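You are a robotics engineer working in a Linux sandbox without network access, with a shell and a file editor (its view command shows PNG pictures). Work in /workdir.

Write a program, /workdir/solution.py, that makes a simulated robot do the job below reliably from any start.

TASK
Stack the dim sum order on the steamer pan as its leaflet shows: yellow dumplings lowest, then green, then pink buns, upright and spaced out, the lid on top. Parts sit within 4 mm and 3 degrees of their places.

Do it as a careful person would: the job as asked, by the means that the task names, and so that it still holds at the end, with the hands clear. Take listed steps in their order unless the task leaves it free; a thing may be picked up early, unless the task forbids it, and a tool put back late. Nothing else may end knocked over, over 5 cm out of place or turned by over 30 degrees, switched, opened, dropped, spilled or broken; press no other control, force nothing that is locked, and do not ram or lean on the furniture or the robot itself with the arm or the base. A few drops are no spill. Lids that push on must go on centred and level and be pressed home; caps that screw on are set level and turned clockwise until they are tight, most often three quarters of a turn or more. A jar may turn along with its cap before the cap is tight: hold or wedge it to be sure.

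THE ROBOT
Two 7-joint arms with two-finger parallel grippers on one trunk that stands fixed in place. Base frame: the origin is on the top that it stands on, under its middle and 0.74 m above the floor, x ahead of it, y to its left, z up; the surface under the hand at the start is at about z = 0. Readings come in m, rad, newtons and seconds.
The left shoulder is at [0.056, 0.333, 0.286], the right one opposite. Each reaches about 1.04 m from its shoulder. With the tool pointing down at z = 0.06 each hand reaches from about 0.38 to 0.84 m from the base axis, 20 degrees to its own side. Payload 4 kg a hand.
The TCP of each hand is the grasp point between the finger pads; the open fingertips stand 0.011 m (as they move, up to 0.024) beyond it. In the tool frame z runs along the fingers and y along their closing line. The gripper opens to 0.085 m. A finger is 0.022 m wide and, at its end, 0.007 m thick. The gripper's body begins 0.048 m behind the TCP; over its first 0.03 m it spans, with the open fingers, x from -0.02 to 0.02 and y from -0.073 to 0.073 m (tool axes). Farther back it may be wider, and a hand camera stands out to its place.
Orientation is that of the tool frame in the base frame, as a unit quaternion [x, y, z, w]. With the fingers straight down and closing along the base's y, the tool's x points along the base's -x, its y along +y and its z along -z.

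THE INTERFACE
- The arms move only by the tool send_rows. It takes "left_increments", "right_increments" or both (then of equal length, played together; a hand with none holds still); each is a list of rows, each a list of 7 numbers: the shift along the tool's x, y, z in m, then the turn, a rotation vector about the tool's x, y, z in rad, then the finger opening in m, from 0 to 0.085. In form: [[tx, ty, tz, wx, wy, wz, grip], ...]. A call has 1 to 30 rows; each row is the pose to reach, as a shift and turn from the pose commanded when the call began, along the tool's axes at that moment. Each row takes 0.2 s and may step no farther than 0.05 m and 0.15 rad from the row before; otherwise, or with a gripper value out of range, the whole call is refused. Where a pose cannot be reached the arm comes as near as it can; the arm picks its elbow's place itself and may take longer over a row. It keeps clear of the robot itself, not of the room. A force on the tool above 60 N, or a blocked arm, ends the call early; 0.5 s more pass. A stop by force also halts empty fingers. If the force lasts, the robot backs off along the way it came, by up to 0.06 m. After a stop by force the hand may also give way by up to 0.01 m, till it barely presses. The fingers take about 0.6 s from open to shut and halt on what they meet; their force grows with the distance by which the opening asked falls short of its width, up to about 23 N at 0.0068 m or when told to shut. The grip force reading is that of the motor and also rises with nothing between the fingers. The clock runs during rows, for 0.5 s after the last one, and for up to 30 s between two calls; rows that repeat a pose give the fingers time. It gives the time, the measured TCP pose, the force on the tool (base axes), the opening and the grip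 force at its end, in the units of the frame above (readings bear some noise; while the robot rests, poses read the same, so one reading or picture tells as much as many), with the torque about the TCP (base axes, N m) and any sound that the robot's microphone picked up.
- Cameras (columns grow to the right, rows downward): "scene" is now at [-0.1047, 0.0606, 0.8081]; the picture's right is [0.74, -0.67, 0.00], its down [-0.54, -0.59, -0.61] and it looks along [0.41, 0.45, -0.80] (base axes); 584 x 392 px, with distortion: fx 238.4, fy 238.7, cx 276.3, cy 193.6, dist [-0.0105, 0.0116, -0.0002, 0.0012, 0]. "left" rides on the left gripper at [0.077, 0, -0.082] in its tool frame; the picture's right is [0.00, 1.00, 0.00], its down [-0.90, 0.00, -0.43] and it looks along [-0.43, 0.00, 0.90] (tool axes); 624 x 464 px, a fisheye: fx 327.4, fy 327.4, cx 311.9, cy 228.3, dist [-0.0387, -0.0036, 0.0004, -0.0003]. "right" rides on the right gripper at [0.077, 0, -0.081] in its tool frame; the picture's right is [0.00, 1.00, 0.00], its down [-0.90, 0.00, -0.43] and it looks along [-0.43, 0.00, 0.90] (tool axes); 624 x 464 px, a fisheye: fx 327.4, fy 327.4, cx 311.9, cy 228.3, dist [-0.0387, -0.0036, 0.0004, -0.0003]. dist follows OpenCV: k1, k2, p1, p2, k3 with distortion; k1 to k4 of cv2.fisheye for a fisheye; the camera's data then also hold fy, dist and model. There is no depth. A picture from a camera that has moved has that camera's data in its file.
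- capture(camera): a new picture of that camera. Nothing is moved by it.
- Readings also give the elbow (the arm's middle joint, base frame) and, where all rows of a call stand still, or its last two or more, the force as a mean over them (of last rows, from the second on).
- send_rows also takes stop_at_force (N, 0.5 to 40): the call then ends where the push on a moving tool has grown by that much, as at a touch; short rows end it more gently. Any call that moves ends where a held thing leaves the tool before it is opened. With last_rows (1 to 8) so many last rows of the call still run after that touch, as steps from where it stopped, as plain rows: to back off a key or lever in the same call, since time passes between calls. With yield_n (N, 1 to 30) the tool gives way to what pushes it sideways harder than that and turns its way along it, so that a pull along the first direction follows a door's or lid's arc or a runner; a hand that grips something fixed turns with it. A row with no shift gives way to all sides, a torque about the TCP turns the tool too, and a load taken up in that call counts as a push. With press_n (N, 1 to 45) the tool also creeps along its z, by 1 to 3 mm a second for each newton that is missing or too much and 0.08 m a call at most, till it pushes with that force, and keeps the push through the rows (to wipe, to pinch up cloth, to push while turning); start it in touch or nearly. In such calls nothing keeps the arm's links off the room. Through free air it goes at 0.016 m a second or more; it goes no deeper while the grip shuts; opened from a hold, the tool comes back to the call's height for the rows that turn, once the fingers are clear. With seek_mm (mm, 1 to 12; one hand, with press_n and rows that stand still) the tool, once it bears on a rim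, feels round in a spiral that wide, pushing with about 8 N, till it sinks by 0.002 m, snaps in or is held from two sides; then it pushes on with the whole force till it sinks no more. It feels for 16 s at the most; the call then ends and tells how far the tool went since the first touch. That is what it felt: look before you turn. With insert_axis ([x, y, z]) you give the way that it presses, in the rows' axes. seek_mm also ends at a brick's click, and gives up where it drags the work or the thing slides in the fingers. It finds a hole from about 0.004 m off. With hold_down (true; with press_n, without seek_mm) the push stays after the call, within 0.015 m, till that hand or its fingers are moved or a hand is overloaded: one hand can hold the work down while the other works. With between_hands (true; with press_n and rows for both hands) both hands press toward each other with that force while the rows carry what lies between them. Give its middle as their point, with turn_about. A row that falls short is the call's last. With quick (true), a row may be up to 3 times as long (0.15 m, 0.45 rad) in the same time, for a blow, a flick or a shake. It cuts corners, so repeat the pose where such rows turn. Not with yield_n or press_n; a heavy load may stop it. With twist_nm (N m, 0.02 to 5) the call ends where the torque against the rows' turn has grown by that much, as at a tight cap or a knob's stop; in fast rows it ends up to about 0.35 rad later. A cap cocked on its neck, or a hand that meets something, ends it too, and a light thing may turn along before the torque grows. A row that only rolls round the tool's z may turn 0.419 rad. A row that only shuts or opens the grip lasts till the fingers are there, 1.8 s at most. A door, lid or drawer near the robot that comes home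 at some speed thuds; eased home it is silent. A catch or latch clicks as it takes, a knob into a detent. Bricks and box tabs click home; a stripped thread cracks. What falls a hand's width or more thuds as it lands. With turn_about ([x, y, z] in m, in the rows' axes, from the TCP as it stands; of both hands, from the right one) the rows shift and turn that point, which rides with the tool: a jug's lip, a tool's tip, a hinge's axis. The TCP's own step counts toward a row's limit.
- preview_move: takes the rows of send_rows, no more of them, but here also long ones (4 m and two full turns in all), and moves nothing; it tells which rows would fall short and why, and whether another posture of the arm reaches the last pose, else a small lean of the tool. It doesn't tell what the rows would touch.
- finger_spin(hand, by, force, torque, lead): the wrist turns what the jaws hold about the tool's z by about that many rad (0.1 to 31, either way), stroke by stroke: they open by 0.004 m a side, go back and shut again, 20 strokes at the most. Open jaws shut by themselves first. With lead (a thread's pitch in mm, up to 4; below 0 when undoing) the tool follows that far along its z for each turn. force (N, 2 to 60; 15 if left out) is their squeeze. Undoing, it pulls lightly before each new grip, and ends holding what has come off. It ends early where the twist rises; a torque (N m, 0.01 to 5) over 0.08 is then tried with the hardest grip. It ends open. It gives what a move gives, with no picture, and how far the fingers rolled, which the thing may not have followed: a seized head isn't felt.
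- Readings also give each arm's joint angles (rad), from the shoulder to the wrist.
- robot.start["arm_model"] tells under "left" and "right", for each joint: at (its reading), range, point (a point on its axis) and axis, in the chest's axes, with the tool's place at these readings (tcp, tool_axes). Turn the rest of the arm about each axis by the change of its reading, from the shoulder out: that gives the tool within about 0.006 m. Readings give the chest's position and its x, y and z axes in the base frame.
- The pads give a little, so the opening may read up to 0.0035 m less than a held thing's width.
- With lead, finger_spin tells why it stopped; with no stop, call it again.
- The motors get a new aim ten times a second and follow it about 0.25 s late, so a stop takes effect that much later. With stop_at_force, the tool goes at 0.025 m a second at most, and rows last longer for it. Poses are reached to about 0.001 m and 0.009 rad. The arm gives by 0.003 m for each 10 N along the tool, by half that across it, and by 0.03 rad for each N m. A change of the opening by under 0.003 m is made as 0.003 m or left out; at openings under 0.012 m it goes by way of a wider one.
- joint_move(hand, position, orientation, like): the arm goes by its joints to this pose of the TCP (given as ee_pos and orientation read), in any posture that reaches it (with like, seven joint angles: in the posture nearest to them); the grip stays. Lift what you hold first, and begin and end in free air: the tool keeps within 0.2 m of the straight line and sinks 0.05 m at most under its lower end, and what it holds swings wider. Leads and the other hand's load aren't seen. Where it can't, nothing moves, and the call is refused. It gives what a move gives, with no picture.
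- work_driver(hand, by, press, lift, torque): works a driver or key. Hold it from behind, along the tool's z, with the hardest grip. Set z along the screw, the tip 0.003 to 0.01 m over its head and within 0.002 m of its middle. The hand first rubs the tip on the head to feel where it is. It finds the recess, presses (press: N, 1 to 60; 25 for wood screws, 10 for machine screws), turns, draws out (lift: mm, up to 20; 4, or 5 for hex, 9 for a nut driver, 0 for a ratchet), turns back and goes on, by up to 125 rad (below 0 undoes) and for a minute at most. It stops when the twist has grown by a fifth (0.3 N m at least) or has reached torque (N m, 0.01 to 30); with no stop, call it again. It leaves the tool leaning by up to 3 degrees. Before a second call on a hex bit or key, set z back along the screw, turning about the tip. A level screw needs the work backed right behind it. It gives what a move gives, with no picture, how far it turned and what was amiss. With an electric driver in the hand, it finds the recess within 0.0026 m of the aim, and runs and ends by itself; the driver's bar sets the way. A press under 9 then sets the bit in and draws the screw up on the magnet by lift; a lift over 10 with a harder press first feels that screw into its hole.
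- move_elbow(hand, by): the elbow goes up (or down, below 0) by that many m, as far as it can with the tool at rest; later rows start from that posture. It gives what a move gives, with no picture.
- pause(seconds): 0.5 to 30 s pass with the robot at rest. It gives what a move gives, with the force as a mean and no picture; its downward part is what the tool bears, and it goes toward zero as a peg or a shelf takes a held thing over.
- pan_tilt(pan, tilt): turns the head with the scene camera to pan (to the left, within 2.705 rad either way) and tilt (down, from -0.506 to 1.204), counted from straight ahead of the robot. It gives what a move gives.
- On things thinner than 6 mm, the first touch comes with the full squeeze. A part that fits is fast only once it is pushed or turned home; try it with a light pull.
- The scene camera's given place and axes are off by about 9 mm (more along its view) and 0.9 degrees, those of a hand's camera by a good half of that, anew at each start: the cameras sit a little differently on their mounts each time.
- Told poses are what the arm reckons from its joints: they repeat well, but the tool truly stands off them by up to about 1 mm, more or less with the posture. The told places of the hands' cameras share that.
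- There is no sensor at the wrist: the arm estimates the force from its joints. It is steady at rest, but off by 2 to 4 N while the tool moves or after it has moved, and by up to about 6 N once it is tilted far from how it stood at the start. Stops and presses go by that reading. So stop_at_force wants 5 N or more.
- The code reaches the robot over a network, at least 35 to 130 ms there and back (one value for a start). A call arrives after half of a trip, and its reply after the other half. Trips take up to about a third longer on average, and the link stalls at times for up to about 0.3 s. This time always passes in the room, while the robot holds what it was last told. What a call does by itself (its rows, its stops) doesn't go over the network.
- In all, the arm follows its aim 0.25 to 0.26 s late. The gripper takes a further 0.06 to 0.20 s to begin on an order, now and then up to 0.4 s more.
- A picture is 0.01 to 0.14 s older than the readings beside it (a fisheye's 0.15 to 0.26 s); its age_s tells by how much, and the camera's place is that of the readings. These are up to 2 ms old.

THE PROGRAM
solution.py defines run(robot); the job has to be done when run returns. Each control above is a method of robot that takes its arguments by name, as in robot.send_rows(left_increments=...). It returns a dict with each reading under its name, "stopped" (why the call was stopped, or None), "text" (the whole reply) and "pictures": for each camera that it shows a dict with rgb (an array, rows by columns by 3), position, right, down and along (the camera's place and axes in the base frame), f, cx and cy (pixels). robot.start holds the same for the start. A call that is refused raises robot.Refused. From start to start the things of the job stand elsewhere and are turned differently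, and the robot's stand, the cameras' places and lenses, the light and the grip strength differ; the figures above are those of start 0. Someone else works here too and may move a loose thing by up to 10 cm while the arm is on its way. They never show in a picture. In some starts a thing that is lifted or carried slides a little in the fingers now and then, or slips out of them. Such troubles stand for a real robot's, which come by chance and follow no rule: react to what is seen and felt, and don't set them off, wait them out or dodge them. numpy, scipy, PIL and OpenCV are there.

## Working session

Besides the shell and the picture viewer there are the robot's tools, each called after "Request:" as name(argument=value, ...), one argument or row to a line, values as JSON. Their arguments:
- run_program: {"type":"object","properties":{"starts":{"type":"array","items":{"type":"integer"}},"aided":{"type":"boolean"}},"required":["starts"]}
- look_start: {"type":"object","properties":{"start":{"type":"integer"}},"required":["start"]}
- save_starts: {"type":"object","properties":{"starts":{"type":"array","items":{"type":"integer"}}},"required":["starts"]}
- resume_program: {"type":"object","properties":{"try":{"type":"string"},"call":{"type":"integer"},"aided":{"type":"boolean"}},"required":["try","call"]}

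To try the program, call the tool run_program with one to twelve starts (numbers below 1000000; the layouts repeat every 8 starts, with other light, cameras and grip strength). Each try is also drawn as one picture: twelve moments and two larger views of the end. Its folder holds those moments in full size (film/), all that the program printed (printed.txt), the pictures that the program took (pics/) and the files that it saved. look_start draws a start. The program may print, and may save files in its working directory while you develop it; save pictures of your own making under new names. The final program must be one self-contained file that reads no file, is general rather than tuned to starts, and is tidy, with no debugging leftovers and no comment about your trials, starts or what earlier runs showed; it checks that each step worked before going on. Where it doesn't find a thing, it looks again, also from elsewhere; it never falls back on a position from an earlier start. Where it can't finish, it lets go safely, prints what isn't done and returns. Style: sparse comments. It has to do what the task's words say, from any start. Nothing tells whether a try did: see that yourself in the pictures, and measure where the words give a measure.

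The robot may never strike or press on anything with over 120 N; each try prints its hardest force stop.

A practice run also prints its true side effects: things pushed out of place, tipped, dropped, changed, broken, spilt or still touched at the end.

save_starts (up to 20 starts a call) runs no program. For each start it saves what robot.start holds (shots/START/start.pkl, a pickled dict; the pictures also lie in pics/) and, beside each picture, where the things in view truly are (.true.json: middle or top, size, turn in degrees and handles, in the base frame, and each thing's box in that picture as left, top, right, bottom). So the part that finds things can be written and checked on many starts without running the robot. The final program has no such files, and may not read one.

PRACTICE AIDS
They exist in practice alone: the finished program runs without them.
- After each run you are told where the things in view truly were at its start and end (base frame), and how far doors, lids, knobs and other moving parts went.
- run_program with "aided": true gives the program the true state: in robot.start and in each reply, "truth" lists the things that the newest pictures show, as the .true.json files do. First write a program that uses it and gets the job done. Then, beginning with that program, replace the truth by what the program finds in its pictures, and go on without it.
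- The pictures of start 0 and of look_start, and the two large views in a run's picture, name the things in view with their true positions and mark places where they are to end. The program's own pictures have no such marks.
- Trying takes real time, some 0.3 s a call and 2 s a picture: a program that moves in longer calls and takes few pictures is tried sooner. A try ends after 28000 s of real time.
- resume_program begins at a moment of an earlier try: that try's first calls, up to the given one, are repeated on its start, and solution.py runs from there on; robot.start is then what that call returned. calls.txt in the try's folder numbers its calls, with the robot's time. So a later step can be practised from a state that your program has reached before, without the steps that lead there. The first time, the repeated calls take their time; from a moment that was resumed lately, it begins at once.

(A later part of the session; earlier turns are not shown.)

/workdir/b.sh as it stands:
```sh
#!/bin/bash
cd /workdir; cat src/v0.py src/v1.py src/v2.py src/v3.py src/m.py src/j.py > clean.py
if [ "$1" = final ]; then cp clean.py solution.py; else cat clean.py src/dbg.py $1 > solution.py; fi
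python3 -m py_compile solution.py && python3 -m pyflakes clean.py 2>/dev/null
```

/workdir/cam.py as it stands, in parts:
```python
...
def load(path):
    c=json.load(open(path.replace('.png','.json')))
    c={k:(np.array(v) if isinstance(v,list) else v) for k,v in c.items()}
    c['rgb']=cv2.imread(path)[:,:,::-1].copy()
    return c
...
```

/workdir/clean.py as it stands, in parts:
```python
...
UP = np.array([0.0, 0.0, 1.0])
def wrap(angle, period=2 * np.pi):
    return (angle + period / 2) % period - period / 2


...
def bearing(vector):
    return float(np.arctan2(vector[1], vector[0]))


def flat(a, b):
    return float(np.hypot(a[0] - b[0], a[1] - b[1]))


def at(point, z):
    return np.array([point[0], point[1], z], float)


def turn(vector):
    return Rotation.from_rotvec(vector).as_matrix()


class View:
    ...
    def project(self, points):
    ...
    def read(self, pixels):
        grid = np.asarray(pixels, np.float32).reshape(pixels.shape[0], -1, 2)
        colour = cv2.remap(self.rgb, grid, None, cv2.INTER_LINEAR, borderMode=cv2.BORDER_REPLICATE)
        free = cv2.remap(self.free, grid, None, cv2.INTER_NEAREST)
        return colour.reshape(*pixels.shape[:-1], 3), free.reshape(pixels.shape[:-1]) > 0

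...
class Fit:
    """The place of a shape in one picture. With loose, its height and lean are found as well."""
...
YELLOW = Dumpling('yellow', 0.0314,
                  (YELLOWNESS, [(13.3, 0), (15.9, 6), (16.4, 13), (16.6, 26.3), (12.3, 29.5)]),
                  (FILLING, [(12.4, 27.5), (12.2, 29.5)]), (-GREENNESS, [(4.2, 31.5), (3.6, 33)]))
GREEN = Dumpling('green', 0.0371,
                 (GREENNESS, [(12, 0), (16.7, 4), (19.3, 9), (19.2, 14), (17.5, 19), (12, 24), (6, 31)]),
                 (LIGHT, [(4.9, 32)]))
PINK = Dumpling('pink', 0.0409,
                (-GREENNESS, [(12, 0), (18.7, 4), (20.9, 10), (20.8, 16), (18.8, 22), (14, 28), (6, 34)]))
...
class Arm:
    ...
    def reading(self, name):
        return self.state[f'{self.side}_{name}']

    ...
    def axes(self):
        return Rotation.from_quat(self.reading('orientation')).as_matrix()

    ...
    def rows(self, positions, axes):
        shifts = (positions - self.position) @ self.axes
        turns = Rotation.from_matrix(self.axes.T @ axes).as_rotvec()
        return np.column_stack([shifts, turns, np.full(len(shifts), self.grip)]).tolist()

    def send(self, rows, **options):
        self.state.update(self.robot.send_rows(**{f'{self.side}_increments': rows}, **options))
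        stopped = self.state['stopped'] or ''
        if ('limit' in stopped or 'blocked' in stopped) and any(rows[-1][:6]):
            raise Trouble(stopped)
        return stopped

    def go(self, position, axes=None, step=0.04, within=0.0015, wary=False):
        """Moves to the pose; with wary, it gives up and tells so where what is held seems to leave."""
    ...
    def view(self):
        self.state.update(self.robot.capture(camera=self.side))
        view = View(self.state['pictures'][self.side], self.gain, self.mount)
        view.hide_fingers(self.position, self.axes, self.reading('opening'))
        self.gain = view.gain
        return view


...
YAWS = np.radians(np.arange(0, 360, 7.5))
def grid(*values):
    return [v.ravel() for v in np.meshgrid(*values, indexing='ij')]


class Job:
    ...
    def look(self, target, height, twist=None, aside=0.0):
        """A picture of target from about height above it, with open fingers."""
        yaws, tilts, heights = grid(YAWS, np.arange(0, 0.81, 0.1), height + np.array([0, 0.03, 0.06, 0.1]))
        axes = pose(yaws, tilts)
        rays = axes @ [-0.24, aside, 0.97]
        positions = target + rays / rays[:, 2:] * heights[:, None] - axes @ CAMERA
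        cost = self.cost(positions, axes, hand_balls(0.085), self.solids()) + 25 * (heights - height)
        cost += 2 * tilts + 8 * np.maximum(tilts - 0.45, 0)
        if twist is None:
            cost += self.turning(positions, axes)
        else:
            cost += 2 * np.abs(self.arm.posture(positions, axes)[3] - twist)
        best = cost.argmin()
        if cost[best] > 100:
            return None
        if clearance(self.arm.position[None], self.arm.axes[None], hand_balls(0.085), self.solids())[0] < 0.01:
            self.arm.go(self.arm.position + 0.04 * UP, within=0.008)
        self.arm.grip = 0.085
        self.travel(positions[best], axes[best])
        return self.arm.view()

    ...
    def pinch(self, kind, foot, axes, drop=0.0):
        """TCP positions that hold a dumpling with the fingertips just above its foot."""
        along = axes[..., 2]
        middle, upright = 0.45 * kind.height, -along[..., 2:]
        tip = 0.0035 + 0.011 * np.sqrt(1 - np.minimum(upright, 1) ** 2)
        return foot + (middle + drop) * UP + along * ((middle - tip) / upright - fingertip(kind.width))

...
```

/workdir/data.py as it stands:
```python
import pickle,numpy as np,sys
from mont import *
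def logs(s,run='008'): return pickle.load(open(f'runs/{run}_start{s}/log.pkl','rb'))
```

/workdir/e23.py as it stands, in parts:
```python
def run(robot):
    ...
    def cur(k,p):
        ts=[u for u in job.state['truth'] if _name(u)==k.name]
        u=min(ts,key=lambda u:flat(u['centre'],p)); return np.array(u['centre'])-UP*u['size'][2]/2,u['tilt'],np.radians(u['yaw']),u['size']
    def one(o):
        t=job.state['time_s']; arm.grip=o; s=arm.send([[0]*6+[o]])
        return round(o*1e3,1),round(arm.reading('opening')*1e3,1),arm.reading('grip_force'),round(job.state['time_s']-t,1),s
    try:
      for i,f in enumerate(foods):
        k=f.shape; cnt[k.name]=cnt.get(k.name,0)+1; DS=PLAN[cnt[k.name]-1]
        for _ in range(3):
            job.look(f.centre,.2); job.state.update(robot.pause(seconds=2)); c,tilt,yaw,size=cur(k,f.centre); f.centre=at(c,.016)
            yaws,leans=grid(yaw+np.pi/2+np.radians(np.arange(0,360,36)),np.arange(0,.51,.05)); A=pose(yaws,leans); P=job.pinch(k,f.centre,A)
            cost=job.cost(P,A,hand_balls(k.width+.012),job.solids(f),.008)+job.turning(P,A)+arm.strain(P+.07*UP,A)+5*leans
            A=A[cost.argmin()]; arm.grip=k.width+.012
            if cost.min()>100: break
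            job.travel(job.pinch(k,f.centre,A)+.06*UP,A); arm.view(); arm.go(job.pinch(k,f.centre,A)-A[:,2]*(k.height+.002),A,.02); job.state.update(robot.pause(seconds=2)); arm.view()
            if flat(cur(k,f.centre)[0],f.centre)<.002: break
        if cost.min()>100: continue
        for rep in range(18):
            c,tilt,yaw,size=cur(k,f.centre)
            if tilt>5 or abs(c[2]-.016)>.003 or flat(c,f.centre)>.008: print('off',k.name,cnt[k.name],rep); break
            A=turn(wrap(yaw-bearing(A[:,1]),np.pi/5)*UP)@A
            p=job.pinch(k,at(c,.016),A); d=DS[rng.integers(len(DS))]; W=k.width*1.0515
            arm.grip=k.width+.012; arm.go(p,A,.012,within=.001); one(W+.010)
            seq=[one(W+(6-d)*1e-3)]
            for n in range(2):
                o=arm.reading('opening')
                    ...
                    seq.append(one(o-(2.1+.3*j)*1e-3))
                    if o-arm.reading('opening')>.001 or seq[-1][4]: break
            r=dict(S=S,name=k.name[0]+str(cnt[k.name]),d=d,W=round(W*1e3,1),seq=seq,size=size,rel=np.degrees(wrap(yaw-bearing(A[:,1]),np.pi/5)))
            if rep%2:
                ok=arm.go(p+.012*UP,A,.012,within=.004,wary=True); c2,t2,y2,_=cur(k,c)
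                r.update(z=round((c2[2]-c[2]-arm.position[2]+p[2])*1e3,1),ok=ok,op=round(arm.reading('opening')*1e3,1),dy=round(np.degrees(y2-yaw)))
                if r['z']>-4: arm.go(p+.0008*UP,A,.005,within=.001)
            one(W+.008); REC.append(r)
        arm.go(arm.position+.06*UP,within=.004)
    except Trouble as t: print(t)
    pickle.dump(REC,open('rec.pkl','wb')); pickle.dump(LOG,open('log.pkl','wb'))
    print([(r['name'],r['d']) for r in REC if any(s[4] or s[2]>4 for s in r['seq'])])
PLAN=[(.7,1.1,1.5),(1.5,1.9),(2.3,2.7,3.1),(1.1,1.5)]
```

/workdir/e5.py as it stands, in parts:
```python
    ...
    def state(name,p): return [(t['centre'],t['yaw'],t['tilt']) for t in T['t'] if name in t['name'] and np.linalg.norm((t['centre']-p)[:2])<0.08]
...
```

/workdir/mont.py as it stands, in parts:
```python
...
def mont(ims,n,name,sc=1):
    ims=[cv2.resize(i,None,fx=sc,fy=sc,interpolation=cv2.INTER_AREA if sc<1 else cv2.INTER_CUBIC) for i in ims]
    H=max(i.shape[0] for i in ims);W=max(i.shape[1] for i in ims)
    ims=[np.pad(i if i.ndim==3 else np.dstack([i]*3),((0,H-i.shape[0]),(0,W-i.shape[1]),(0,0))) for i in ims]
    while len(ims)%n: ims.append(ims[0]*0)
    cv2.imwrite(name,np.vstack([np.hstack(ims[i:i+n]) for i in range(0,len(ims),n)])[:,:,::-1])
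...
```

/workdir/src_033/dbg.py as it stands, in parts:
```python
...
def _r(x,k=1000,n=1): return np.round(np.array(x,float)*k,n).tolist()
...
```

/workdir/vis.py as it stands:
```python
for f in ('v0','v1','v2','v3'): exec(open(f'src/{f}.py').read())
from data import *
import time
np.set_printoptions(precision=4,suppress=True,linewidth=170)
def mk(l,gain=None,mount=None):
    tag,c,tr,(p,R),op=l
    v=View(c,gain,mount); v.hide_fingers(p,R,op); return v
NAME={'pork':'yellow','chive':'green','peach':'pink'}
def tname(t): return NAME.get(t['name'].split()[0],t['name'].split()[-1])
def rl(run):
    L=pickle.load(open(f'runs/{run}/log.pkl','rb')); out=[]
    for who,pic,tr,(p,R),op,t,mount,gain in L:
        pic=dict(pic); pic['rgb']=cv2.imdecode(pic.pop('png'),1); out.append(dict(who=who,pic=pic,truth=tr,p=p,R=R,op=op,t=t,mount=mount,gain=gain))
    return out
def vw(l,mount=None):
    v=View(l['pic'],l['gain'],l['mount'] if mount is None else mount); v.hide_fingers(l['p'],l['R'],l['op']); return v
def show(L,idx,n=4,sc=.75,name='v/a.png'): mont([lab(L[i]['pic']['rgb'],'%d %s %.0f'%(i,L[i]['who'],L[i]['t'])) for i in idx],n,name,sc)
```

```bash
cd /workdir; ./b.sh final; python3 - <<'E'
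import pickle,glob,collections,numpy as np
R=[]
for f in sorted(glob.glob('runs/038_*/rec.pkl')):
    for r in pickle.load(open(f,'rb')): r['run']=f[14:16]; R.append(r)
print(len(R))
for k in 'ygp':
  for d in sorted(set(r['d'] for r in R)):
    X=[r for r in R if r['name'][0]==k and r['d']==d]
    fin=np.array([r['W']-r['seq'][-1][1] for r in X]); L=[r for r in X if 'z' in r]
    print(k,d,len(X),'stops',sum(any(s[4] for s in r['seq']) for r in X),'final %.2f±%.2f [%.1f %.1f]'%(fin.mean(),fin.std(),fin.min(),fin.max()),'lift',sum(r['z']>-2 for r in L),'/',len(L),'wary',sum(not r['ok'] for r in L))
L=[r for r in R if 'z' in r]
for lo in np.arange(-.4,3.6,.4):
    X=[r for r in L if lo<=r['W']-r['seq'][-1][1]<lo+.4]
    print('%.1f'%lo,[ '%s %d/%d'%(k,sum(r['z']>-2 for r in X if r['name'][0]==k),sum(r['name'][0]==k for r in X)) for k in 'ygp'])
for r in R:
    if any(s[4] for s in r['seq']): print(r['run'],r['name'],r['d'],r['W'],[s[:4]+(s[4][:50],) for s in r['seq']][-2:],r.get('z'))
E
```

```text
720
y 0.7 25 stops 0 final 0.38±0.21 [0.2 0.7] lift 8 / 11 wary 0
y 1.1 49 stops 0 final 0.81±0.28 [0.2 1.3] lift 27 / 27 wary 0
y 1.5 106 stops 0 final 1.14±0.28 [0.6 1.5] lift 51 / 51 wary 0
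y 1.9 36 stops 0 final 1.49±0.26 [1.0 1.8] lift 19 / 19 wary 0
y 2.3 24 stops 0 final 1.69±0.26 [1.3 2.2] lift 10 / 10 wary 0
y 2.7 23 stops 1 final 2.11±0.37 [1.5 2.8] lift 10 / 10 wary 0
y 3.1 25 stops 1 final 2.48±1.10 [0.6 7.4] lift 16 / 16 wary 1
g 0.7 19 stops 0 final 0.39±0.26 [0.1 1.0] lift 11 / 11 wary 0
g 1.1 28 stops 0 final 0.60±0.34 [0.1 1.0] lift 15 / 15 wary 0
g 1.5 61 stops 0 final 1.07±0.32 [0.6 1.6] lift 34 / 34 wary 0
g 1.9 36 stops 0 final 1.50±0.28 [0.8 1.9] lift 12 / 12 wary 0
g 2.3 21 stops 0 final 1.82±0.31 [1.4 2.3] lift 9 / 9 wary 0
g 2.7 25 stops 2 final 2.16±0.33 [1.4 2.7] lift 15 / 15 wary 0
g 3.1 26 stops 8 final 2.25±0.39 [1.4 3.0] lift 12 / 12 wary 0
p 0.7 28 stops 0 final 0.38±0.23 [0.1 1.0] lift 12 / 17 wary 0
p 1.1 25 stops 0 final 0.64±0.31 [0.1 1.0] lift 11 / 11 wary 0
p 1.5 56 stops 0 final 1.03±0.34 [0.4 1.6] lift 26 / 26 wary 0
p 1.9 35 stops 0 final 1.47±0.35 [0.9 2.0] lift 18 / 18 wary 0
p 2.3 21 stops 0 final 1.87±0.32 [1.4 2.3] lift 7 / 7 wary 0
p 2.7 27 stops 1 final 2.10±0.48 [0.2 2.7] lift 15 / 15 wary 0
p 3.1 24 stops 4 final 2.20±0.43 [1.2 2.7] lift 14 / 14 wary 0
-0.4 ['y 0/0', 'g 0/0', 'p 0/0']
0.0 ['y 9/12', 'g 10/10', 'p 12/17']
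0.4 ['y 20/20', 'g 19/19', 'p 17/17']
0.8 ['y 41/41', 'g 19/19', 'p 18/18']
1.2 ['y 32/32', 'g 17/17', 'p 15/15']
1.6 ['y 16/16', 'g 21/21', 'p 14/14']
2.0 ['y 11/11', 'g 15/15', 'p 15/15']
2.4 ['y 5/5', 'g 7/7', 'p 5/5']
2.8 ['y 2/2', 'g 0/0', 'p 0/0']
3.2 ['y 0/0', 'g 0/0', 'p 0/0']
43 g3 3.1 39.0 [(40.0, 39.2, 0.1, 1.3, ''), (37.1, 37.1, 0.0, 1.4, 'stopped in row 1 (left hand): the held thing left ')] None
43 g3 2.7 39.0 [(39.8, 39.2, 0.0, 1.2, ''), (37.1, 37.1, 0.0, 1.3, 'stopped in row 1 (left hand): the held thing left ')] -1.0
43 g3 3.1 39.0 [(40.0, 39.2, 0.1, 1.3, ''), (37.1, 37.4, 0.0, 1.4, 'stopped in row 1 (left hand): the held thing left ')] -0.3
43 p3 3.1 43.0 [(43.6, 42.8, 0.3, 1.2, ''), (40.7, 41.0, 0.8, 1.3, 'stopped in row 1 (left hand): the held thing left ')] None
43 p3 3.1 43.0 [(44.3, 43.2, 0.0, 1.2, ''), (41.1, 41.8, 0.0, 1.6, 'stopped in row 1 (left hand): the held thing left ')] -0.0
67 y3 3.1 33.0 [(33.9, 33.2, 0.0, 0.8, ''), (31.1, 32.4, 0.2, 1.2, 'stopped in row 1 (left hand): the held thing left ')] -0.5
67 g3 3.1 39.0 [(39.5, 38.8, 1.0, 1.3, ''), (36.7, 37.6, 0.0, 1.6, 'stopped in row 1 (left hand): the held thing left ')] -0.3
67 g3 3.1 39.0 [(39.5, 38.8, 0.0, 1.3, ''), (36.7, 36.8, 0.1, 1.4, 'stopped in row 1 (left hand): the held thing left ')] None
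67 g3 3.1 39.0 [(39.9, 38.8, 0.1, 1.0, ''), (36.7, 36.8, 1.1, 1.5, 'stopped in row 1 (left hand): the held thing left ')] -1.2
67 g3 3.1 39.0 [(39.5, 38.8, 0.1, 1.3, ''), (36.7, 37.6, 0.0, 1.5, 'stopped in row 1 (left hand): the held thing left ')] None
67 g3 3.1 39.0 [(39.5, 38.8, 0.1, 1.3, ''), (36.7, 36.8, 0.1, 1.5, 'stopped in row 1 (left hand): the held thing left ')] 0.4
67 p3 2.7 43.0 [(43.9, 43.2, 0.1, 1.3, ''), (41.1, 42.8, 0.0, 1.5, 'stopped in row 1 (left hand): the held thing left ')] -0.7
67 p3 3.1 43.0 [(43.9, 42.8, 0.0, 1.3, ''), (40.7, 41.6, 0.3, 1.4, 'stopped in row 1 (left hand): the held thing left ')] -0.3
67 p3 3.1 43.0 [(43.5, 42.8, 0.3, 1.4, ''), (40.7, 41.6, 0.0, 1.5, 'stopped in row 1 (left hand): the held thing left ')] None
77 y3 2.7 33.0 [(34.0, 33.1, 0.0, 1.3, ''), (31.0, 31.5, 1.2, 1.4, 'stopped in row 1 (left hand): the held thing left ')] -0.3
77 g3 3.1 39.0 [(40.1, 39.1, 0.1, 1.4, ''), (37.0, 37.2, 0.0, 1.3, 'stopped in row 1 (left hand): the held thing left ')] -0.1
8/ g3 2.7 39.0 [(39.9, 39.3, 0.1, 1.3, ''), (37.2, 37.6, 0.0, 1.3, 'stopped in row 1 (left hand): the held thing left ')] None
```

```bash
cd /workdir; cat > t35.py <<'E'
exec(open('vis.py').read())
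K={'yellow':YELLOW,'green':GREEN,'pink':PINK}
ims=[]
for run in ('034_start77','034_start67','033_start8'):
    L=rl(run); seen=set()
    for i,l in enumerate(L):
        if l['who'].startswith('move_dumpling') and l['p'][2]<.085:
            ts=[t for t in l['truth'] if tname(t) in K]; t=min(ts,key=lambda t:flat(t['centre'],l['p']))
            if tname(t) in seen: continue
            seen.add(tname(t))
            for j in (i-1,i):
                v=vw(L[j]); u=v.project(np.array(t['centre'])).astype(int); im=cv2.getRectSubPix(L[j]['pic']['rgb'],(150,150),(float(u[0]),float(u[1])))
                ims.append(cv2.resize(im,(300,300),interpolation=cv2.INTER_CUBIC))
mont(ims,6,'v/a.png',1)
E
python3 t35.py
```

```text
(no output)
```

View /workdir/v/a.png

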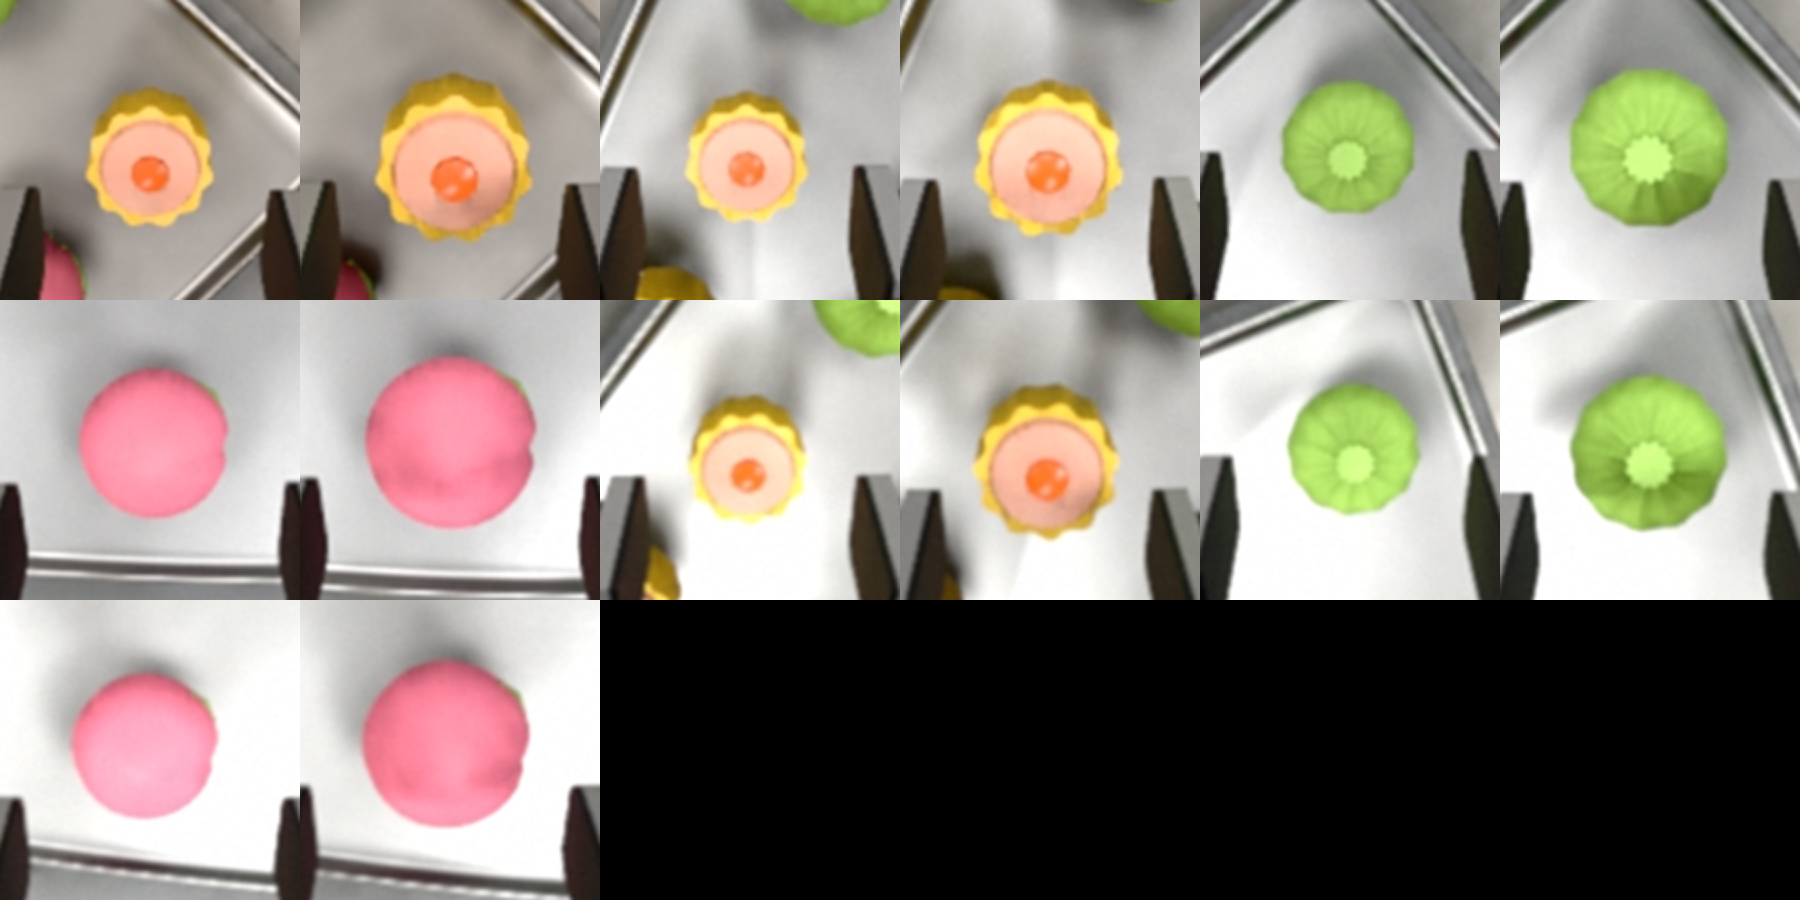

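```bash
cd /workdir; python3 - <<'E'
import pickle,glob,collections,numpy as np
R=[]
for f in sorted(glob.glob('runs/038_*/rec.pkl')):
    for r in pickle.load(open(f,'rb')): r['run']=f[14:16]; R.append(r)
C=collections.Counter
for run in ('43','67','77','8/'):
    X=[r for r in R if r['run']==run]
    e=np.array([r['seq'][0][1]-r['seq'][0][0] for r in X]); print(run,'first err %.2f±%.2f'%(e.mean(),e.std()),e.min().round(1),e.max().round(1),C(len(r['seq']) for r in X))
# left out vs (asked - previous asked), (asked - reading)
T=collections.defaultdict(list)
for r in R:
    s=r['seq']; T[round(s[0][1]-s[0][0],1)].append((s[0][1]-s[1][1]))
for k in sorted(T): v=np.array(T[k]); print('err',k,len(v),'left out',(v<1).sum(),'step %.2f±%.2f'%(v[v>1].mean(),v[v>1].std()) if (v>1).any() else '')
n=0
for r in R:
    if len(r['seq'])>3 and n<14: n+=1; print(r['run'],r['W'],[s[:2] for s in r['seq']])
for d in (.7,1.1,1.5,1.9,2.3):
    v=np.array([r['seq'][-2][1]-r['seq'][-1][1] for r in R if r['d']==d]); s=np.array([r['seq'][-2][1]-r['W'] for r in R if r['d']==d]); print(d,'last step %.2f±%.2f'%(v.mean(),v.std()),'start %.2f±%.2f'%(s.mean(),s.std()))
for lo in np.arange(-.5,1.3,.2):
    X=[r for r in R if lo<=r['seq'][-2][1]-r['W']+.001<lo+.2]; print('%.1f'%lo,len(X),sum(any(s[4] for s in r['seq']) or r['seq'][-1][2]>4 for r in X),end=' | ')
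E
```

```text
43 first err 0.13±0.33 -0.5 0.7 Counter({3: 134, 5: 44, 7: 2})
67 first err 0.11±0.30 -0.3 0.5 Counter({3: 171, 5: 9})
77 first err 0.15±0.31 -0.5 0.7 Counter({3: 132, 5: 48})
8/ first err 0.16±0.32 -0.4 0.6 Counter({3: 143, 5: 37})
err -0.5 7 left out 0 step 2.57±0.10
err -0.4 32 left out 0 step 2.81±0.25
err -0.3 96 left out 0 step 2.87±0.19
err -0.2 31 left out 1 step 3.06±0.15
err -0.1 20 left out 3 step 2.72±0.20
err 0.0 58 left out 0 step 2.95±0.24
err 0.1 174 left out 8 step 2.98±0.22
err 0.2 59 left out 20 step 3.11±0.20
err 0.3 20 left out 2 step 2.79±0.22
err 0.4 39 left out 0 step 2.98±0.26
err 0.5 114 left out 8 step 3.03±0.21
err 0.6 57 left out 22 step 3.22±0.20
err 0.7 13 left out 8 step 3.02±0.24
43 33.0 [(37.5, 38.2), (36.1, 38.2), (35.8, 38.2), (35.5, 34.9), (32.8, 32.0)]
43 33.0 [(37.5, 38.2), (36.1, 35.3), (33.2, 35.3), (32.9, 35.3), (32.6, 32.4)]
43 33.0 [(37.5, 37.1), (35.0, 34.6), (32.5, 34.6), (32.2, 34.6), (31.9, 31.7)]
43 33.0 [(38.3, 38.9), (36.8, 38.9), (36.5, 38.9), (36.2, 35.6), (33.5, 32.8)]
43 33.0 [(38.3, 38.9), (36.8, 38.9), (36.5, 38.9), (36.2, 35.6), (33.5, 32.8)]
43 33.0 [(37.9, 38.2), (36.1, 38.2), (35.8, 38.2), (35.5, 34.9), (32.8, 32.0)]
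43 33.0 [(38.3, 38.2), (36.1, 38.2), (35.8, 38.2), (35.5, 34.9), (32.8, 32.4)]
43 33.0 [(37.9, 38.5), (36.4, 38.5), (36.1, 38.5), (35.8, 35.3), (33.2, 32.4)]
43 33.0 [(37.5, 37.4), (35.3, 34.9), (32.8, 34.9), (32.5, 34.9), (32.2, 32.0)]
43 33.0 [(37.5, 38.2), (36.1, 38.2), (35.8, 38.2), (35.5, 34.9), (32.8, 32.0)]
43 33.0 [(37.5, 38.2), (36.1, 35.3), (33.2, 35.3), (32.9, 35.3), (32.6, 32.4)]
43 33.0 [(37.1, 37.1), (35.0, 34.6), (32.5, 34.6), (32.2, 34.6), (31.9, 31.7)]
43 33.0 [(37.5, 37.4), (35.3, 34.9), (32.8, 34.9), (32.5, 34.9), (32.2, 32.0)]
43 33.0 [(37.5, 38.2), (36.1, 35.3), (33.2, 35.3), (32.9, 35.3), (32.6, 32.4)]
0.7 last step 2.82±0.21 start 2.44±0.34
1.1 last step 2.78±0.20 start 2.08±0.31
1.5 last step 2.74±0.25 start 1.65±0.34
1.9 last step 2.68±0.24 start 1.20±0.31
2.3 last step 2.54±0.24 start 0.75±0.32
-0.5 0 0 | -0.3 34 8 | -0.1 8 0 | 0.1 52 8 | 0.3 20 1 | 0.5 49 0 | 0.7 44 0 | 0.9 50 0 | 1.1 13 0 | 
```

```bash
cd /workdir; python3 - <<'E'
s=open('e23.py').read()
a=s.index("            yaws,leans=grid(yaw+np.pi/2"); 
s=s.replace("grid(yaw+np.pi/2+np.radians(np.arange(0,360,36)),","grid(YAWS,")
a=s.index("        for rep in range(18):"); b=s.index("        arm.go(arm.position+.06*UP,within=.004)")
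s=s[:a]+'''        A0=A
        for rep in range(3):
            c,tilt,yaw,size=cur(k,f.centre)
            if tilt>5 or abs(c[2]-.016)>.003 or flat(c,f.centre)>.012: print('off',k.name,cnt[k.name],rep); break
            A=turn(rng.uniform(-.3,.3)*UP)@A0
            p=job.pinch(k,at(c,.016)+rng.normal(0,.0004,3)*[1,1,0],A); W=k.width*1.0515
            arm.grip=k.width+.012; arm.go(p,A,.012,within=.001)
            seq=[one(W+.0013)]; o=arm.reading('opening'); ys=[]; tr=[]; t0=job.state['time_s']
            for side in (1,-1):
                goal=p+side*.0026*A[:,1]
                arm.send(arm.rows(np.linspace(arm.position,goal,4)[[1,2,3,3]],np.stack([A]*4)))
                fit=Fit(arm.view(),k,at(c,.016)+side*.001*A[:,1],(.004,.003,.0015)); ys.append((fit.centre-arm.position)@arm.axes[:,1])
                c2,t2,y2,_=cur(k,c); tr.append((_r((c2-c)@A),t2,round(np.degrees(y2-yaw)),round(fit.support,2),_r((arm.position-goal)@A)))
            rel=wrap(y2-bearing(A[:,1]),np.pi/5)
            REC.append(dict(name=k.name[0]+str(cnt[k.name]),W=W,o=o,o2=arm.reading('opening'),ys=ys,rel=rel,tr=tr,dt=job.state['time_s']-t0,lean=np.arccos(-A[2,2])))
            one(W+.01)
'''+s[b:]
s=s.replace("    print([(r['name'],r['d']) for r in REC if any(s[4] or s[2]>4 for s in r['seq'])])\n","")
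s=s.replace("job.state.update(robot.pause(seconds=2)); c,tilt","c,tilt")
open('e24.py','w').write(s)
E
./b.sh e24.py
```

```text
(no output)
```

Request:
run_program(
  starts=[67,33,8],
  aided=true,
)

```text
start 67: the program ran to its end; ended at 326 s after 313 calls; force stops 0; side effects: none; picture: runs/039_start67/film.png
truly, at the start (base frame, m): dim sum basket middle [0.574, 0.185, 0.04], turned 80.0 degrees; pork dumpling middle [0.702, 0.686, 0.03], turned 80.0 degrees; pork dumpling middle [0.655, 0.77, 0.03], turned 130.0 degrees; pork dumpling middle [0.594, 0.781, 0.03], turned 180.0 degrees; pork dumpling middle [0.458, 0.731, 0.03], turned -130.0 degrees; dim sum basket middle [0.401, 0.207, 0.04], turned 80.0 degrees; chive dumpling middle [0.716, 0.759, 0.032], turned 80.0 degrees; chive dumpling middle [0.58, 0.709, 0.032], turned 130.0 degrees; chive dumpling middle [0.472, 0.803, 0.032], turned 180.0 degrees; dim sum basket middle [0.432, 0.379, 0.04], turned 80.0 degrees; peach bun middle [0.641, 0.697, 0.034], turned 80.0 degrees; peach bun middle [0.519, 0.72, 0.034], turned 130.0 degrees; peach bun middle [0.533, 0.792, 0.034], turned 180.0 degrees; dim sum lid middle [0.466, 0.581, 0.042], turned 80.0 degrees; staff t-shirt middle [0.278, -0.023, 0.044], its own corners (two of the hem, then the upper outer ends) [[0.372, -0.031, 0.004], [0.264, -0.04, 0.002], [0.38, 0.09, 0.012], [0.336, -0.094, 0.001]], the middle of its top edge [0.175, 0.029, 0.005], 12% lying open; dim sum leaflet middle [0.248, 0.59, 0.133], turned 79.0 degrees
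truly, at the end (base frame, m): dim sum basket middle [0.574, 0.185, 0.04], turned 80.0 degrees; pork dumpling middle [0.702, 0.689, 0.03], turned 84.0 degrees; pork dumpling middle [0.654, 0.771, 0.03], turned 128.0 degrees; pork dumpling middle [0.592, 0.784, 0.03], turned 180.0 degrees; pork dumpling middle [0.457, 0.734, 0.03], turned -124.0 degrees; dim sum basket middle [0.401, 0.207, 0.04], turned 80.0 degrees; chive dumpling middle [0.714, 0.763, 0.032], turned 78.0 degrees; chive dumpling middle [0.578, 0.712, 0.032], turned 132.0 degrees; chive dumpling middle [0.471, 0.807, 0.032], turned 172.0 degrees; dim sum basket middle [0.432, 0.379, 0.04], turned 80.0 degrees; peach bun middle [0.641, 0.701, 0.034], turned 84.0 degrees; peach bun middle [0.519, 0.724, 0.034], turned 127.0 degrees; peach bun middle [0.532, 0.795, 0.034], turned 177.0 degrees; dim sum lid middle [0.466, 0.581, 0.042], turned 80.0 degrees; dim sum tray middle [0.587, 0.745, 0.018], turned 80.0 degrees; dim sum board middle [0.537, 0.471, 0.006], turned 80.0 degrees
S 26.1
solution.py:1470: RuntimeWarning: invalid value encountered in arccos
  REC.append(dict(name=k.name[0]+str(cnt[k.name]),W=W,o=o,o2=arm.reading('opening'),ys=ys,rel=rel,tr=tr,dt=job.state['time_s']-t0,lean=np.arccos(-A[2,2])))

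start 33: the program ran to its end; ended at 314 s after 313 calls; force stops 0; side effects: none; picture: runs/039_start33/film.png
truly, at the start (base frame, m): dim sum basket middle [0.23, -0.228, 0.04], turned 33.0 degrees; pork dumpling middle [0.681, 0.025, 0.03], turned 33.0 degrees; pork dumpling middle [0.708, 0.118, 0.03], turned 83.0 degrees; pork dumpling middle [0.674, 0.169, 0.03], turned 133.0 degrees; pork dumpling middle [0.544, 0.232, 0.03], turned -177.0 degrees; dim sum basket middle [0.125, -0.088, 0.04], turned 33.0 degrees; chive dumpling middle [0.742, 0.066, 0.032], turned 33.0 degrees; chive dumpling middle [0.612, 0.129, 0.032], turned 83.0 degrees; chive dumpling middle [0.606, 0.273, 0.032], turned 133.0 degrees; dim sum basket middle [0.271, 0.008, 0.04], turned 33.0 degrees; peach bun middle [0.646, 0.077, 0.034], turned 33.0 degrees; peach bun middle [0.578, 0.18, 0.034], turned 83.0 degrees; peach bun middle [0.64, 0.221, 0.034], turned 133.0 degrees; dim sum lid middle [0.441, 0.123, 0.042], turned 33.0 degrees; dim sum leaflet middle [0.338, 0.31, 0.133], turned 37.0 degrees; dim sum tray middle [0.643, 0.149, 0.018], turned 33.0 degrees
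truly, at the end (base frame, m): dim sum basket middle [0.23, -0.228, 0.04], turned 33.0 degrees; pork dumpling middle [0.681, 0.029, 0.03], turned 33.0 degrees; pork dumpling middle [0.71, 0.121, 0.03], turned 78.0 degrees; pork dumpling middle [0.676, 0.175, 0.03], turned 131.0 degrees; pork dumpling middle [0.545, 0.234, 0.03], turned -177.0 degrees; dim sum basket middle [0.125, -0.088, 0.04], turned 33.0 degrees; chive dumpling middle [0.744, 0.069, 0.032], turned 30.0 degrees; chive dumpling middle [0.612, 0.134, 0.032], turned 83.0 degrees; chive dumpling middle [0.607, 0.276, 0.032], turned 129.0 degrees; dim sum basket middle [0.271, 0.008, 0.04], turned 33.0 degrees; peach bun middle [0.647, 0.079, 0.034], turned 32.0 degrees; peach bun middle [0.578, 0.181, 0.034], turned 83.0 degrees; peach bun middle [0.642, 0.225, 0.034], turned 132.0 degrees; dim sum lid middle [0.441, 0.123, 0.042], turned 33.0 degrees; dim sum tray middle [0.643, 0.149, 0.018], turned 33.0 degrees; dim sum leaflet middle [0.338, 0.31, 0.133], turned 37.0 degrees
S 15.7
solution.py:1470: RuntimeWarning: invalid value encountered in arccos
  REC.append(dict(name=k.name[0]+str(cnt[k.name]),W=W,o=o,o2=arm.reading('opening'),ys=ys,rel=rel,tr=tr,dt=job.state['time_s']-t0,lean=np.arccos(-A[2,2])))

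start 8: the program ran to its end; ended at 303 s after 310 calls; force stops 0; side effects: none; picture: runs/039_start8/film.png
truly, at the start (base frame, m): dim sum basket middle [0.548, 0.223, 0.04], turned 82.0 degrees; pork dumpling middle [0.657, 0.729, 0.03], turned 82.0 degrees; pork dumpling middle [0.606, 0.811, 0.03], turned 132.0 degrees; pork dumpling middle [0.544, 0.82, 0.03], turned -178.0 degrees; pork dumpling middle [0.411, 0.764, 0.03], turned -128.0 degrees; dim sum basket middle [0.375, 0.238, 0.04], turned 82.0 degrees; chive dumpling middle [0.667, 0.803, 0.032], turned 82.0 degrees; chive dumpling middle [0.534, 0.747, 0.032], turned 132.0 degrees; chive dumpling middle [0.421, 0.837, 0.032], turned -178.0 degrees; dim sum basket middle [0.399, 0.411, 0.04], turned 82.0 degrees; peach bun middle [0.595, 0.738, 0.034], turned 82.0 degrees; peach bun middle [0.472, 0.755, 0.034], turned 132.0 degrees; peach bun middle [0.483, 0.828, 0.034], turned -178.0 degrees; dim sum lid middle [0.424, 0.614, 0.042], turned 82.0 degrees; staff t-shirt middle [0.261, 0.004, 0.044], its own corners (two of the hem, then the upper outer ends) [[0.356, -0.001, 0.004], [0.248, -0.014, 0.002], [0.359, 0.121, 0.012], [0.322, -0.065, 0.001]], the middle of its top edge [0.156, 0.051, 0.005], 12% lying open; dim sum leaflet middle [0.221, 0.59, 0.133], turned 82.0 degrees
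truly, at the end (base frame, m): dim sum basket middle [0.548, 0.223, 0.04], turned 82.0 degrees; pork dumpling middle [0.656, 0.731, 0.03], turned 86.0 degrees; pork dumpling middle [0.604, 0.814, 0.03], turned 128.0 degrees; pork dumpling middle [0.543, 0.824, 0.03], turned -180.0 degrees; pork dumpling middle [0.411, 0.767, 0.03], turned -127.0 degrees; dim sum basket middle [0.375, 0.238, 0.04], turned 82.0 degrees; chive dumpling middle [0.664, 0.808, 0.032], turned 83.0 degrees; chive dumpling middle [0.544, 0.78, 0.032], turned 128.0 degrees; chive dumpling middle [0.419, 0.841, 0.032], turned -174.0 degrees; dim sum basket middle [0.399, 0.411, 0.04], turned 82.0 degrees; peach bun middle [0.594, 0.744, 0.034], turned 81.0 degrees; peach bun middle [0.471, 0.758, 0.034], turned 131.0 degrees; peach bun middle [0.479, 0.833, 0.034], turned -176.0 degrees; dim sum lid middle [0.424, 0.614, 0.042], turned 82.0 degrees; dim sum tray middle [0.539, 0.783, 0.018], turned 82.0 degrees; dim sum board middle [0.5, 0.508, 0.006], turned 82.0 degrees
S 15.6
solution.py:1470: RuntimeWarning: invalid value encountered in arccos
  REC.append(dict(name=k.name[0]+str(cnt[k.name]),W=W,o=o,o2=arm.reading('opening'),ys=ys,rel=rel,tr=tr,dt=job.state['time_s']-t0,lean=np.arccos(-A[2,2])))
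```

```bash
cd /workdir; ./b.sh final; cat > t36.py <<'E'
import pickle,glob,collections,numpy as np,sys
R=[]
for f in sorted(glob.glob(f'runs/{sys.argv[1]}_*/rec.pkl')):
    for r in pickle.load(open(f,'rb')): r['run']=f[14:16]; R.append(r)
for r in R: r['w']=(r['o']-(r['ys'][1]-r['ys'][0]))*1e3; r['t']=r['W']*np.cos(r['rel'])*1e3
for run in sorted(set(r['run'] for r in R)):
  for k in 'ygp':
    X=sorted([r for r in R if r['run']==run and r['name'][0]==k],key=lambda r:r['t']); e=np.array([r['w']-r['t'] for r in X])
    print(run,k,'%.2f±%.2f'%(e.mean(),e.std()),' '.join('%.1f:%+.1f'%(r['t'],r['w']-r['t']) for r in X))
for r in R[::12]: print(r['name'],r['tr'],round(r['dt'],1))
E
python3 t36.py 039
```

```text
33 y 1.16±2.18 31.4:-0.1 31.7:-0.5 31.9:+0.3 32.0:+5.4 32.2:-0.6 32.2:+0.1 32.2:+5.0 32.3:+0.3 32.3:-0.3 32.8:-0.3 32.9:+4.2 33.0:+0.3
33 g 0.47±1.29 37.1:+4.0 37.7:-0.1 38.1:+0.2 38.2:+0.3 38.2:+0.0 38.5:-0.3 38.9:-0.5 38.9:+0.1 39.0:+0.5
33 p -0.39±1.12 41.0:+0.3 41.2:+0.9 41.2:-0.4 41.8:-2.2 42.1:-0.0 42.7:+0.2 42.8:-2.5 42.9:-0.5 43.0:+0.6
67 y 0.50±1.54 31.4:-0.3 31.4:+3.9 31.5:+0.5 31.5:-0.1 31.9:-0.5 31.9:-0.2 31.9:-0.2 32.5:+0.1 32.6:-0.6 32.9:-0.1 33.0:-0.4 33.0:+3.9
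67 g -1.47±0.89 37.2:-0.7 37.2:-1.7 37.9:-0.5 38.4:-2.8 38.7:-2.3 38.7:-1.2 38.9:-1.2 39.0:-0.2 39.0:-2.6
67 p -2.06±1.98 40.9:-1.7 41.0:-3.9 41.0:+1.8 42.1:-4.7 42.3:-0.5 42.5:-1.8 42.5:-2.1 42.9:-4.6 42.9:-1.0
8/ y 0.13±1.82 31.4:-0.3 31.4:+4.4 31.4:+0.6 31.5:+3.3 32.0:-0.9 32.3:-0.5 32.5:-0.1 32.6:-0.1 32.7:-1.2 32.8:-2.5 32.9:-0.6 32.9:-0.5
8/ g -1.82±1.44 37.2:+1.0 38.1:-3.2 38.2:-1.2 38.5:-3.8 38.6:-1.6 38.6:-3.0 39.0:-0.1 39.0:-2.1 39.0:-2.4
8/ p -2.18±2.21 40.9:-4.5 41.2:+0.2 41.7:-0.7 41.8:+0.3 41.9:-3.5 42.3:-5.7 42.6:-4.4 42.8:-0.7 42.9:-0.5
y1 [([-0.1, 1.0, -0.0], 0, 1, np.float64(0.86), [-0.6, 0.0, -0.1]), ([0.1, -1.0, 0.0], 0, 3, np.float64(0.83), [0.8, 0.4, -0.0])] 2.9
g1 [([0.8, 1.8, 0.2], 0, 0, np.float64(0.82), [0.0, -0.6, -0.2]), ([0.5, -1.3, 0.1], 0, 1, np.float64(0.91), [0.2, 0.2, 0.8])] 2.9
p2 [([0.2, 1.0, 0.0], 0, 0, np.float64(0.66), [0.3, -0.9, -0.8]), ([-0.2, -1.0, 0.0], 0, 1, np.float64(0.74), [-0.4, 0.7, 0.9])] 2.8
y3 [([0.7, 2.1, 0.1], 0, -359, np.float64(0.75), [-0.0, -0.5, -0.4]), ([0.0, -1.4, 0.0], 0, -359, np.float64(0.73), [0.1, 0.8, 0.1])] 3.0
g3 [([-0.1, 2.2, 0.0], 0, -2, np.float64(0.59), [0.5, -0.0, -0.0]), ([0.5, -0.9, 0.0], 0, -3, np.float64(0.6), [-0.1, 0.5, -0.1])] 3.1
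y1 [([-0.1, 1.4, -0.0], 0, 1, np.float64(0.49), [0.3, -0.5, -0.2]), ([0.0, 0.0, 0.0], 0, 2, np.float64(0.48), [-0.5, 0.9, 0.1])] 2.9
g1 [([-0.0, 2.2, -0.0], 0, 0, np.float64(0.4), [-0.3, 0.6, -0.0]), ([0.0, -2.2, 0.0], 0, 0, np.float64(0.38), [-0.3, -0.1, 0.2])] 2.8
p2 [([0.4, 2.2, 0.0], 0, -1, np.float64(0.29), [0.1, 0.4, 0.4]), ([0.3, -1.0, 0.0], 0, -3, np.float64(0.34), [-0.3, -0.3, 0.2])] 2.8
```

```bash
cd /workdir; cat > t37.py <<'E'
exec(open('vis.py').read())
import sys
K={'y':YELLOW,'g':GREEN,'p':PINK}
ims=[]
for run in ('039_start67','039_start8'):
    L=[l for l in rl(run) if l['who'].startswith('run') and l['p'][2]<.056]; R=pickle.load(open(f'runs/{run}/rec.pkl','rb')); print(len(L),len(R))
    for n in (0,1,2,13,22,25):
        r=R[n]; print(r['name'],'%.1f'%(r['o']*1e3),'%.1f'%(r['o2']*1e3),np.round(np.array(r['ys'])*1e3,1),'%.1f'%(r['W']*np.cos(r['rel'])*1e3),[t[0][1] for t in r['tr']],[t[4][1] for t in r['tr']])
        for l in L[2*n:2*n+2]:
            v=vw(l); u=v.project(l['p']+l['R'][:,2]*.012); im=cv2.getRectSubPix(l['pic']['rgb'],(180,180),(float(u[0]),float(u[1])))
            ims.append(cv2.resize(im,(270,270),interpolation=cv2.INTER_CUBIC))
mont(ims,6,'v/a.png',1)
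E
python3 t37.py
```

```text
60 30
y1 34.0 34.0 [-5.1 -2.2] 31.4 [2.1, -0.0] [0.1, 0.6]
y1 34.0 34.0 [-4.6 -2.3] 31.9 [2.2, 0.2] [-0.3, 0.4]
y1 34.0 34.0 [-4.2 -2.9] 33.0 [1.4, -2.2] [-0.1, -0.2]
g1 40.4 40.4 [-5.3 -2.6] 38.9 [3.2, -1.3] [-0.0, 0.5]
p1 44.4 44.4 [-6.7 -1.6] 40.9 [2.2, -1.0] [0.5, -0.4]
p2 44.4 44.4 [-4.4 -1.8] 42.3 [2.0, -0.9] [0.2, 0.9]
60 30
y1 34.4 34.4 [1.7 4.1] 31.4 [1.4, 0.0] [-0.5, 0.9]
y1 34.4 34.4 [1.9 4.9] 32.7 [2.2, -0.9] [-0.0, 0.3]
y1 34.4 34.4 [0.4 4.4] 32.8 [3.1, -1.3] [0.2, -0.2]
g1 40.3 40.3 [2.1 5.5] 38.2 [1.0, -1.2] [-0.6, 0.8]
p1 44.3 44.3 [2.4 4.6] 41.8 [1.0, -2.0] [0.5, -0.0]
p2 44.3 44.3 [1. 4.] 41.2 [1.3, -0.9] [-0.1, 0.2]
```

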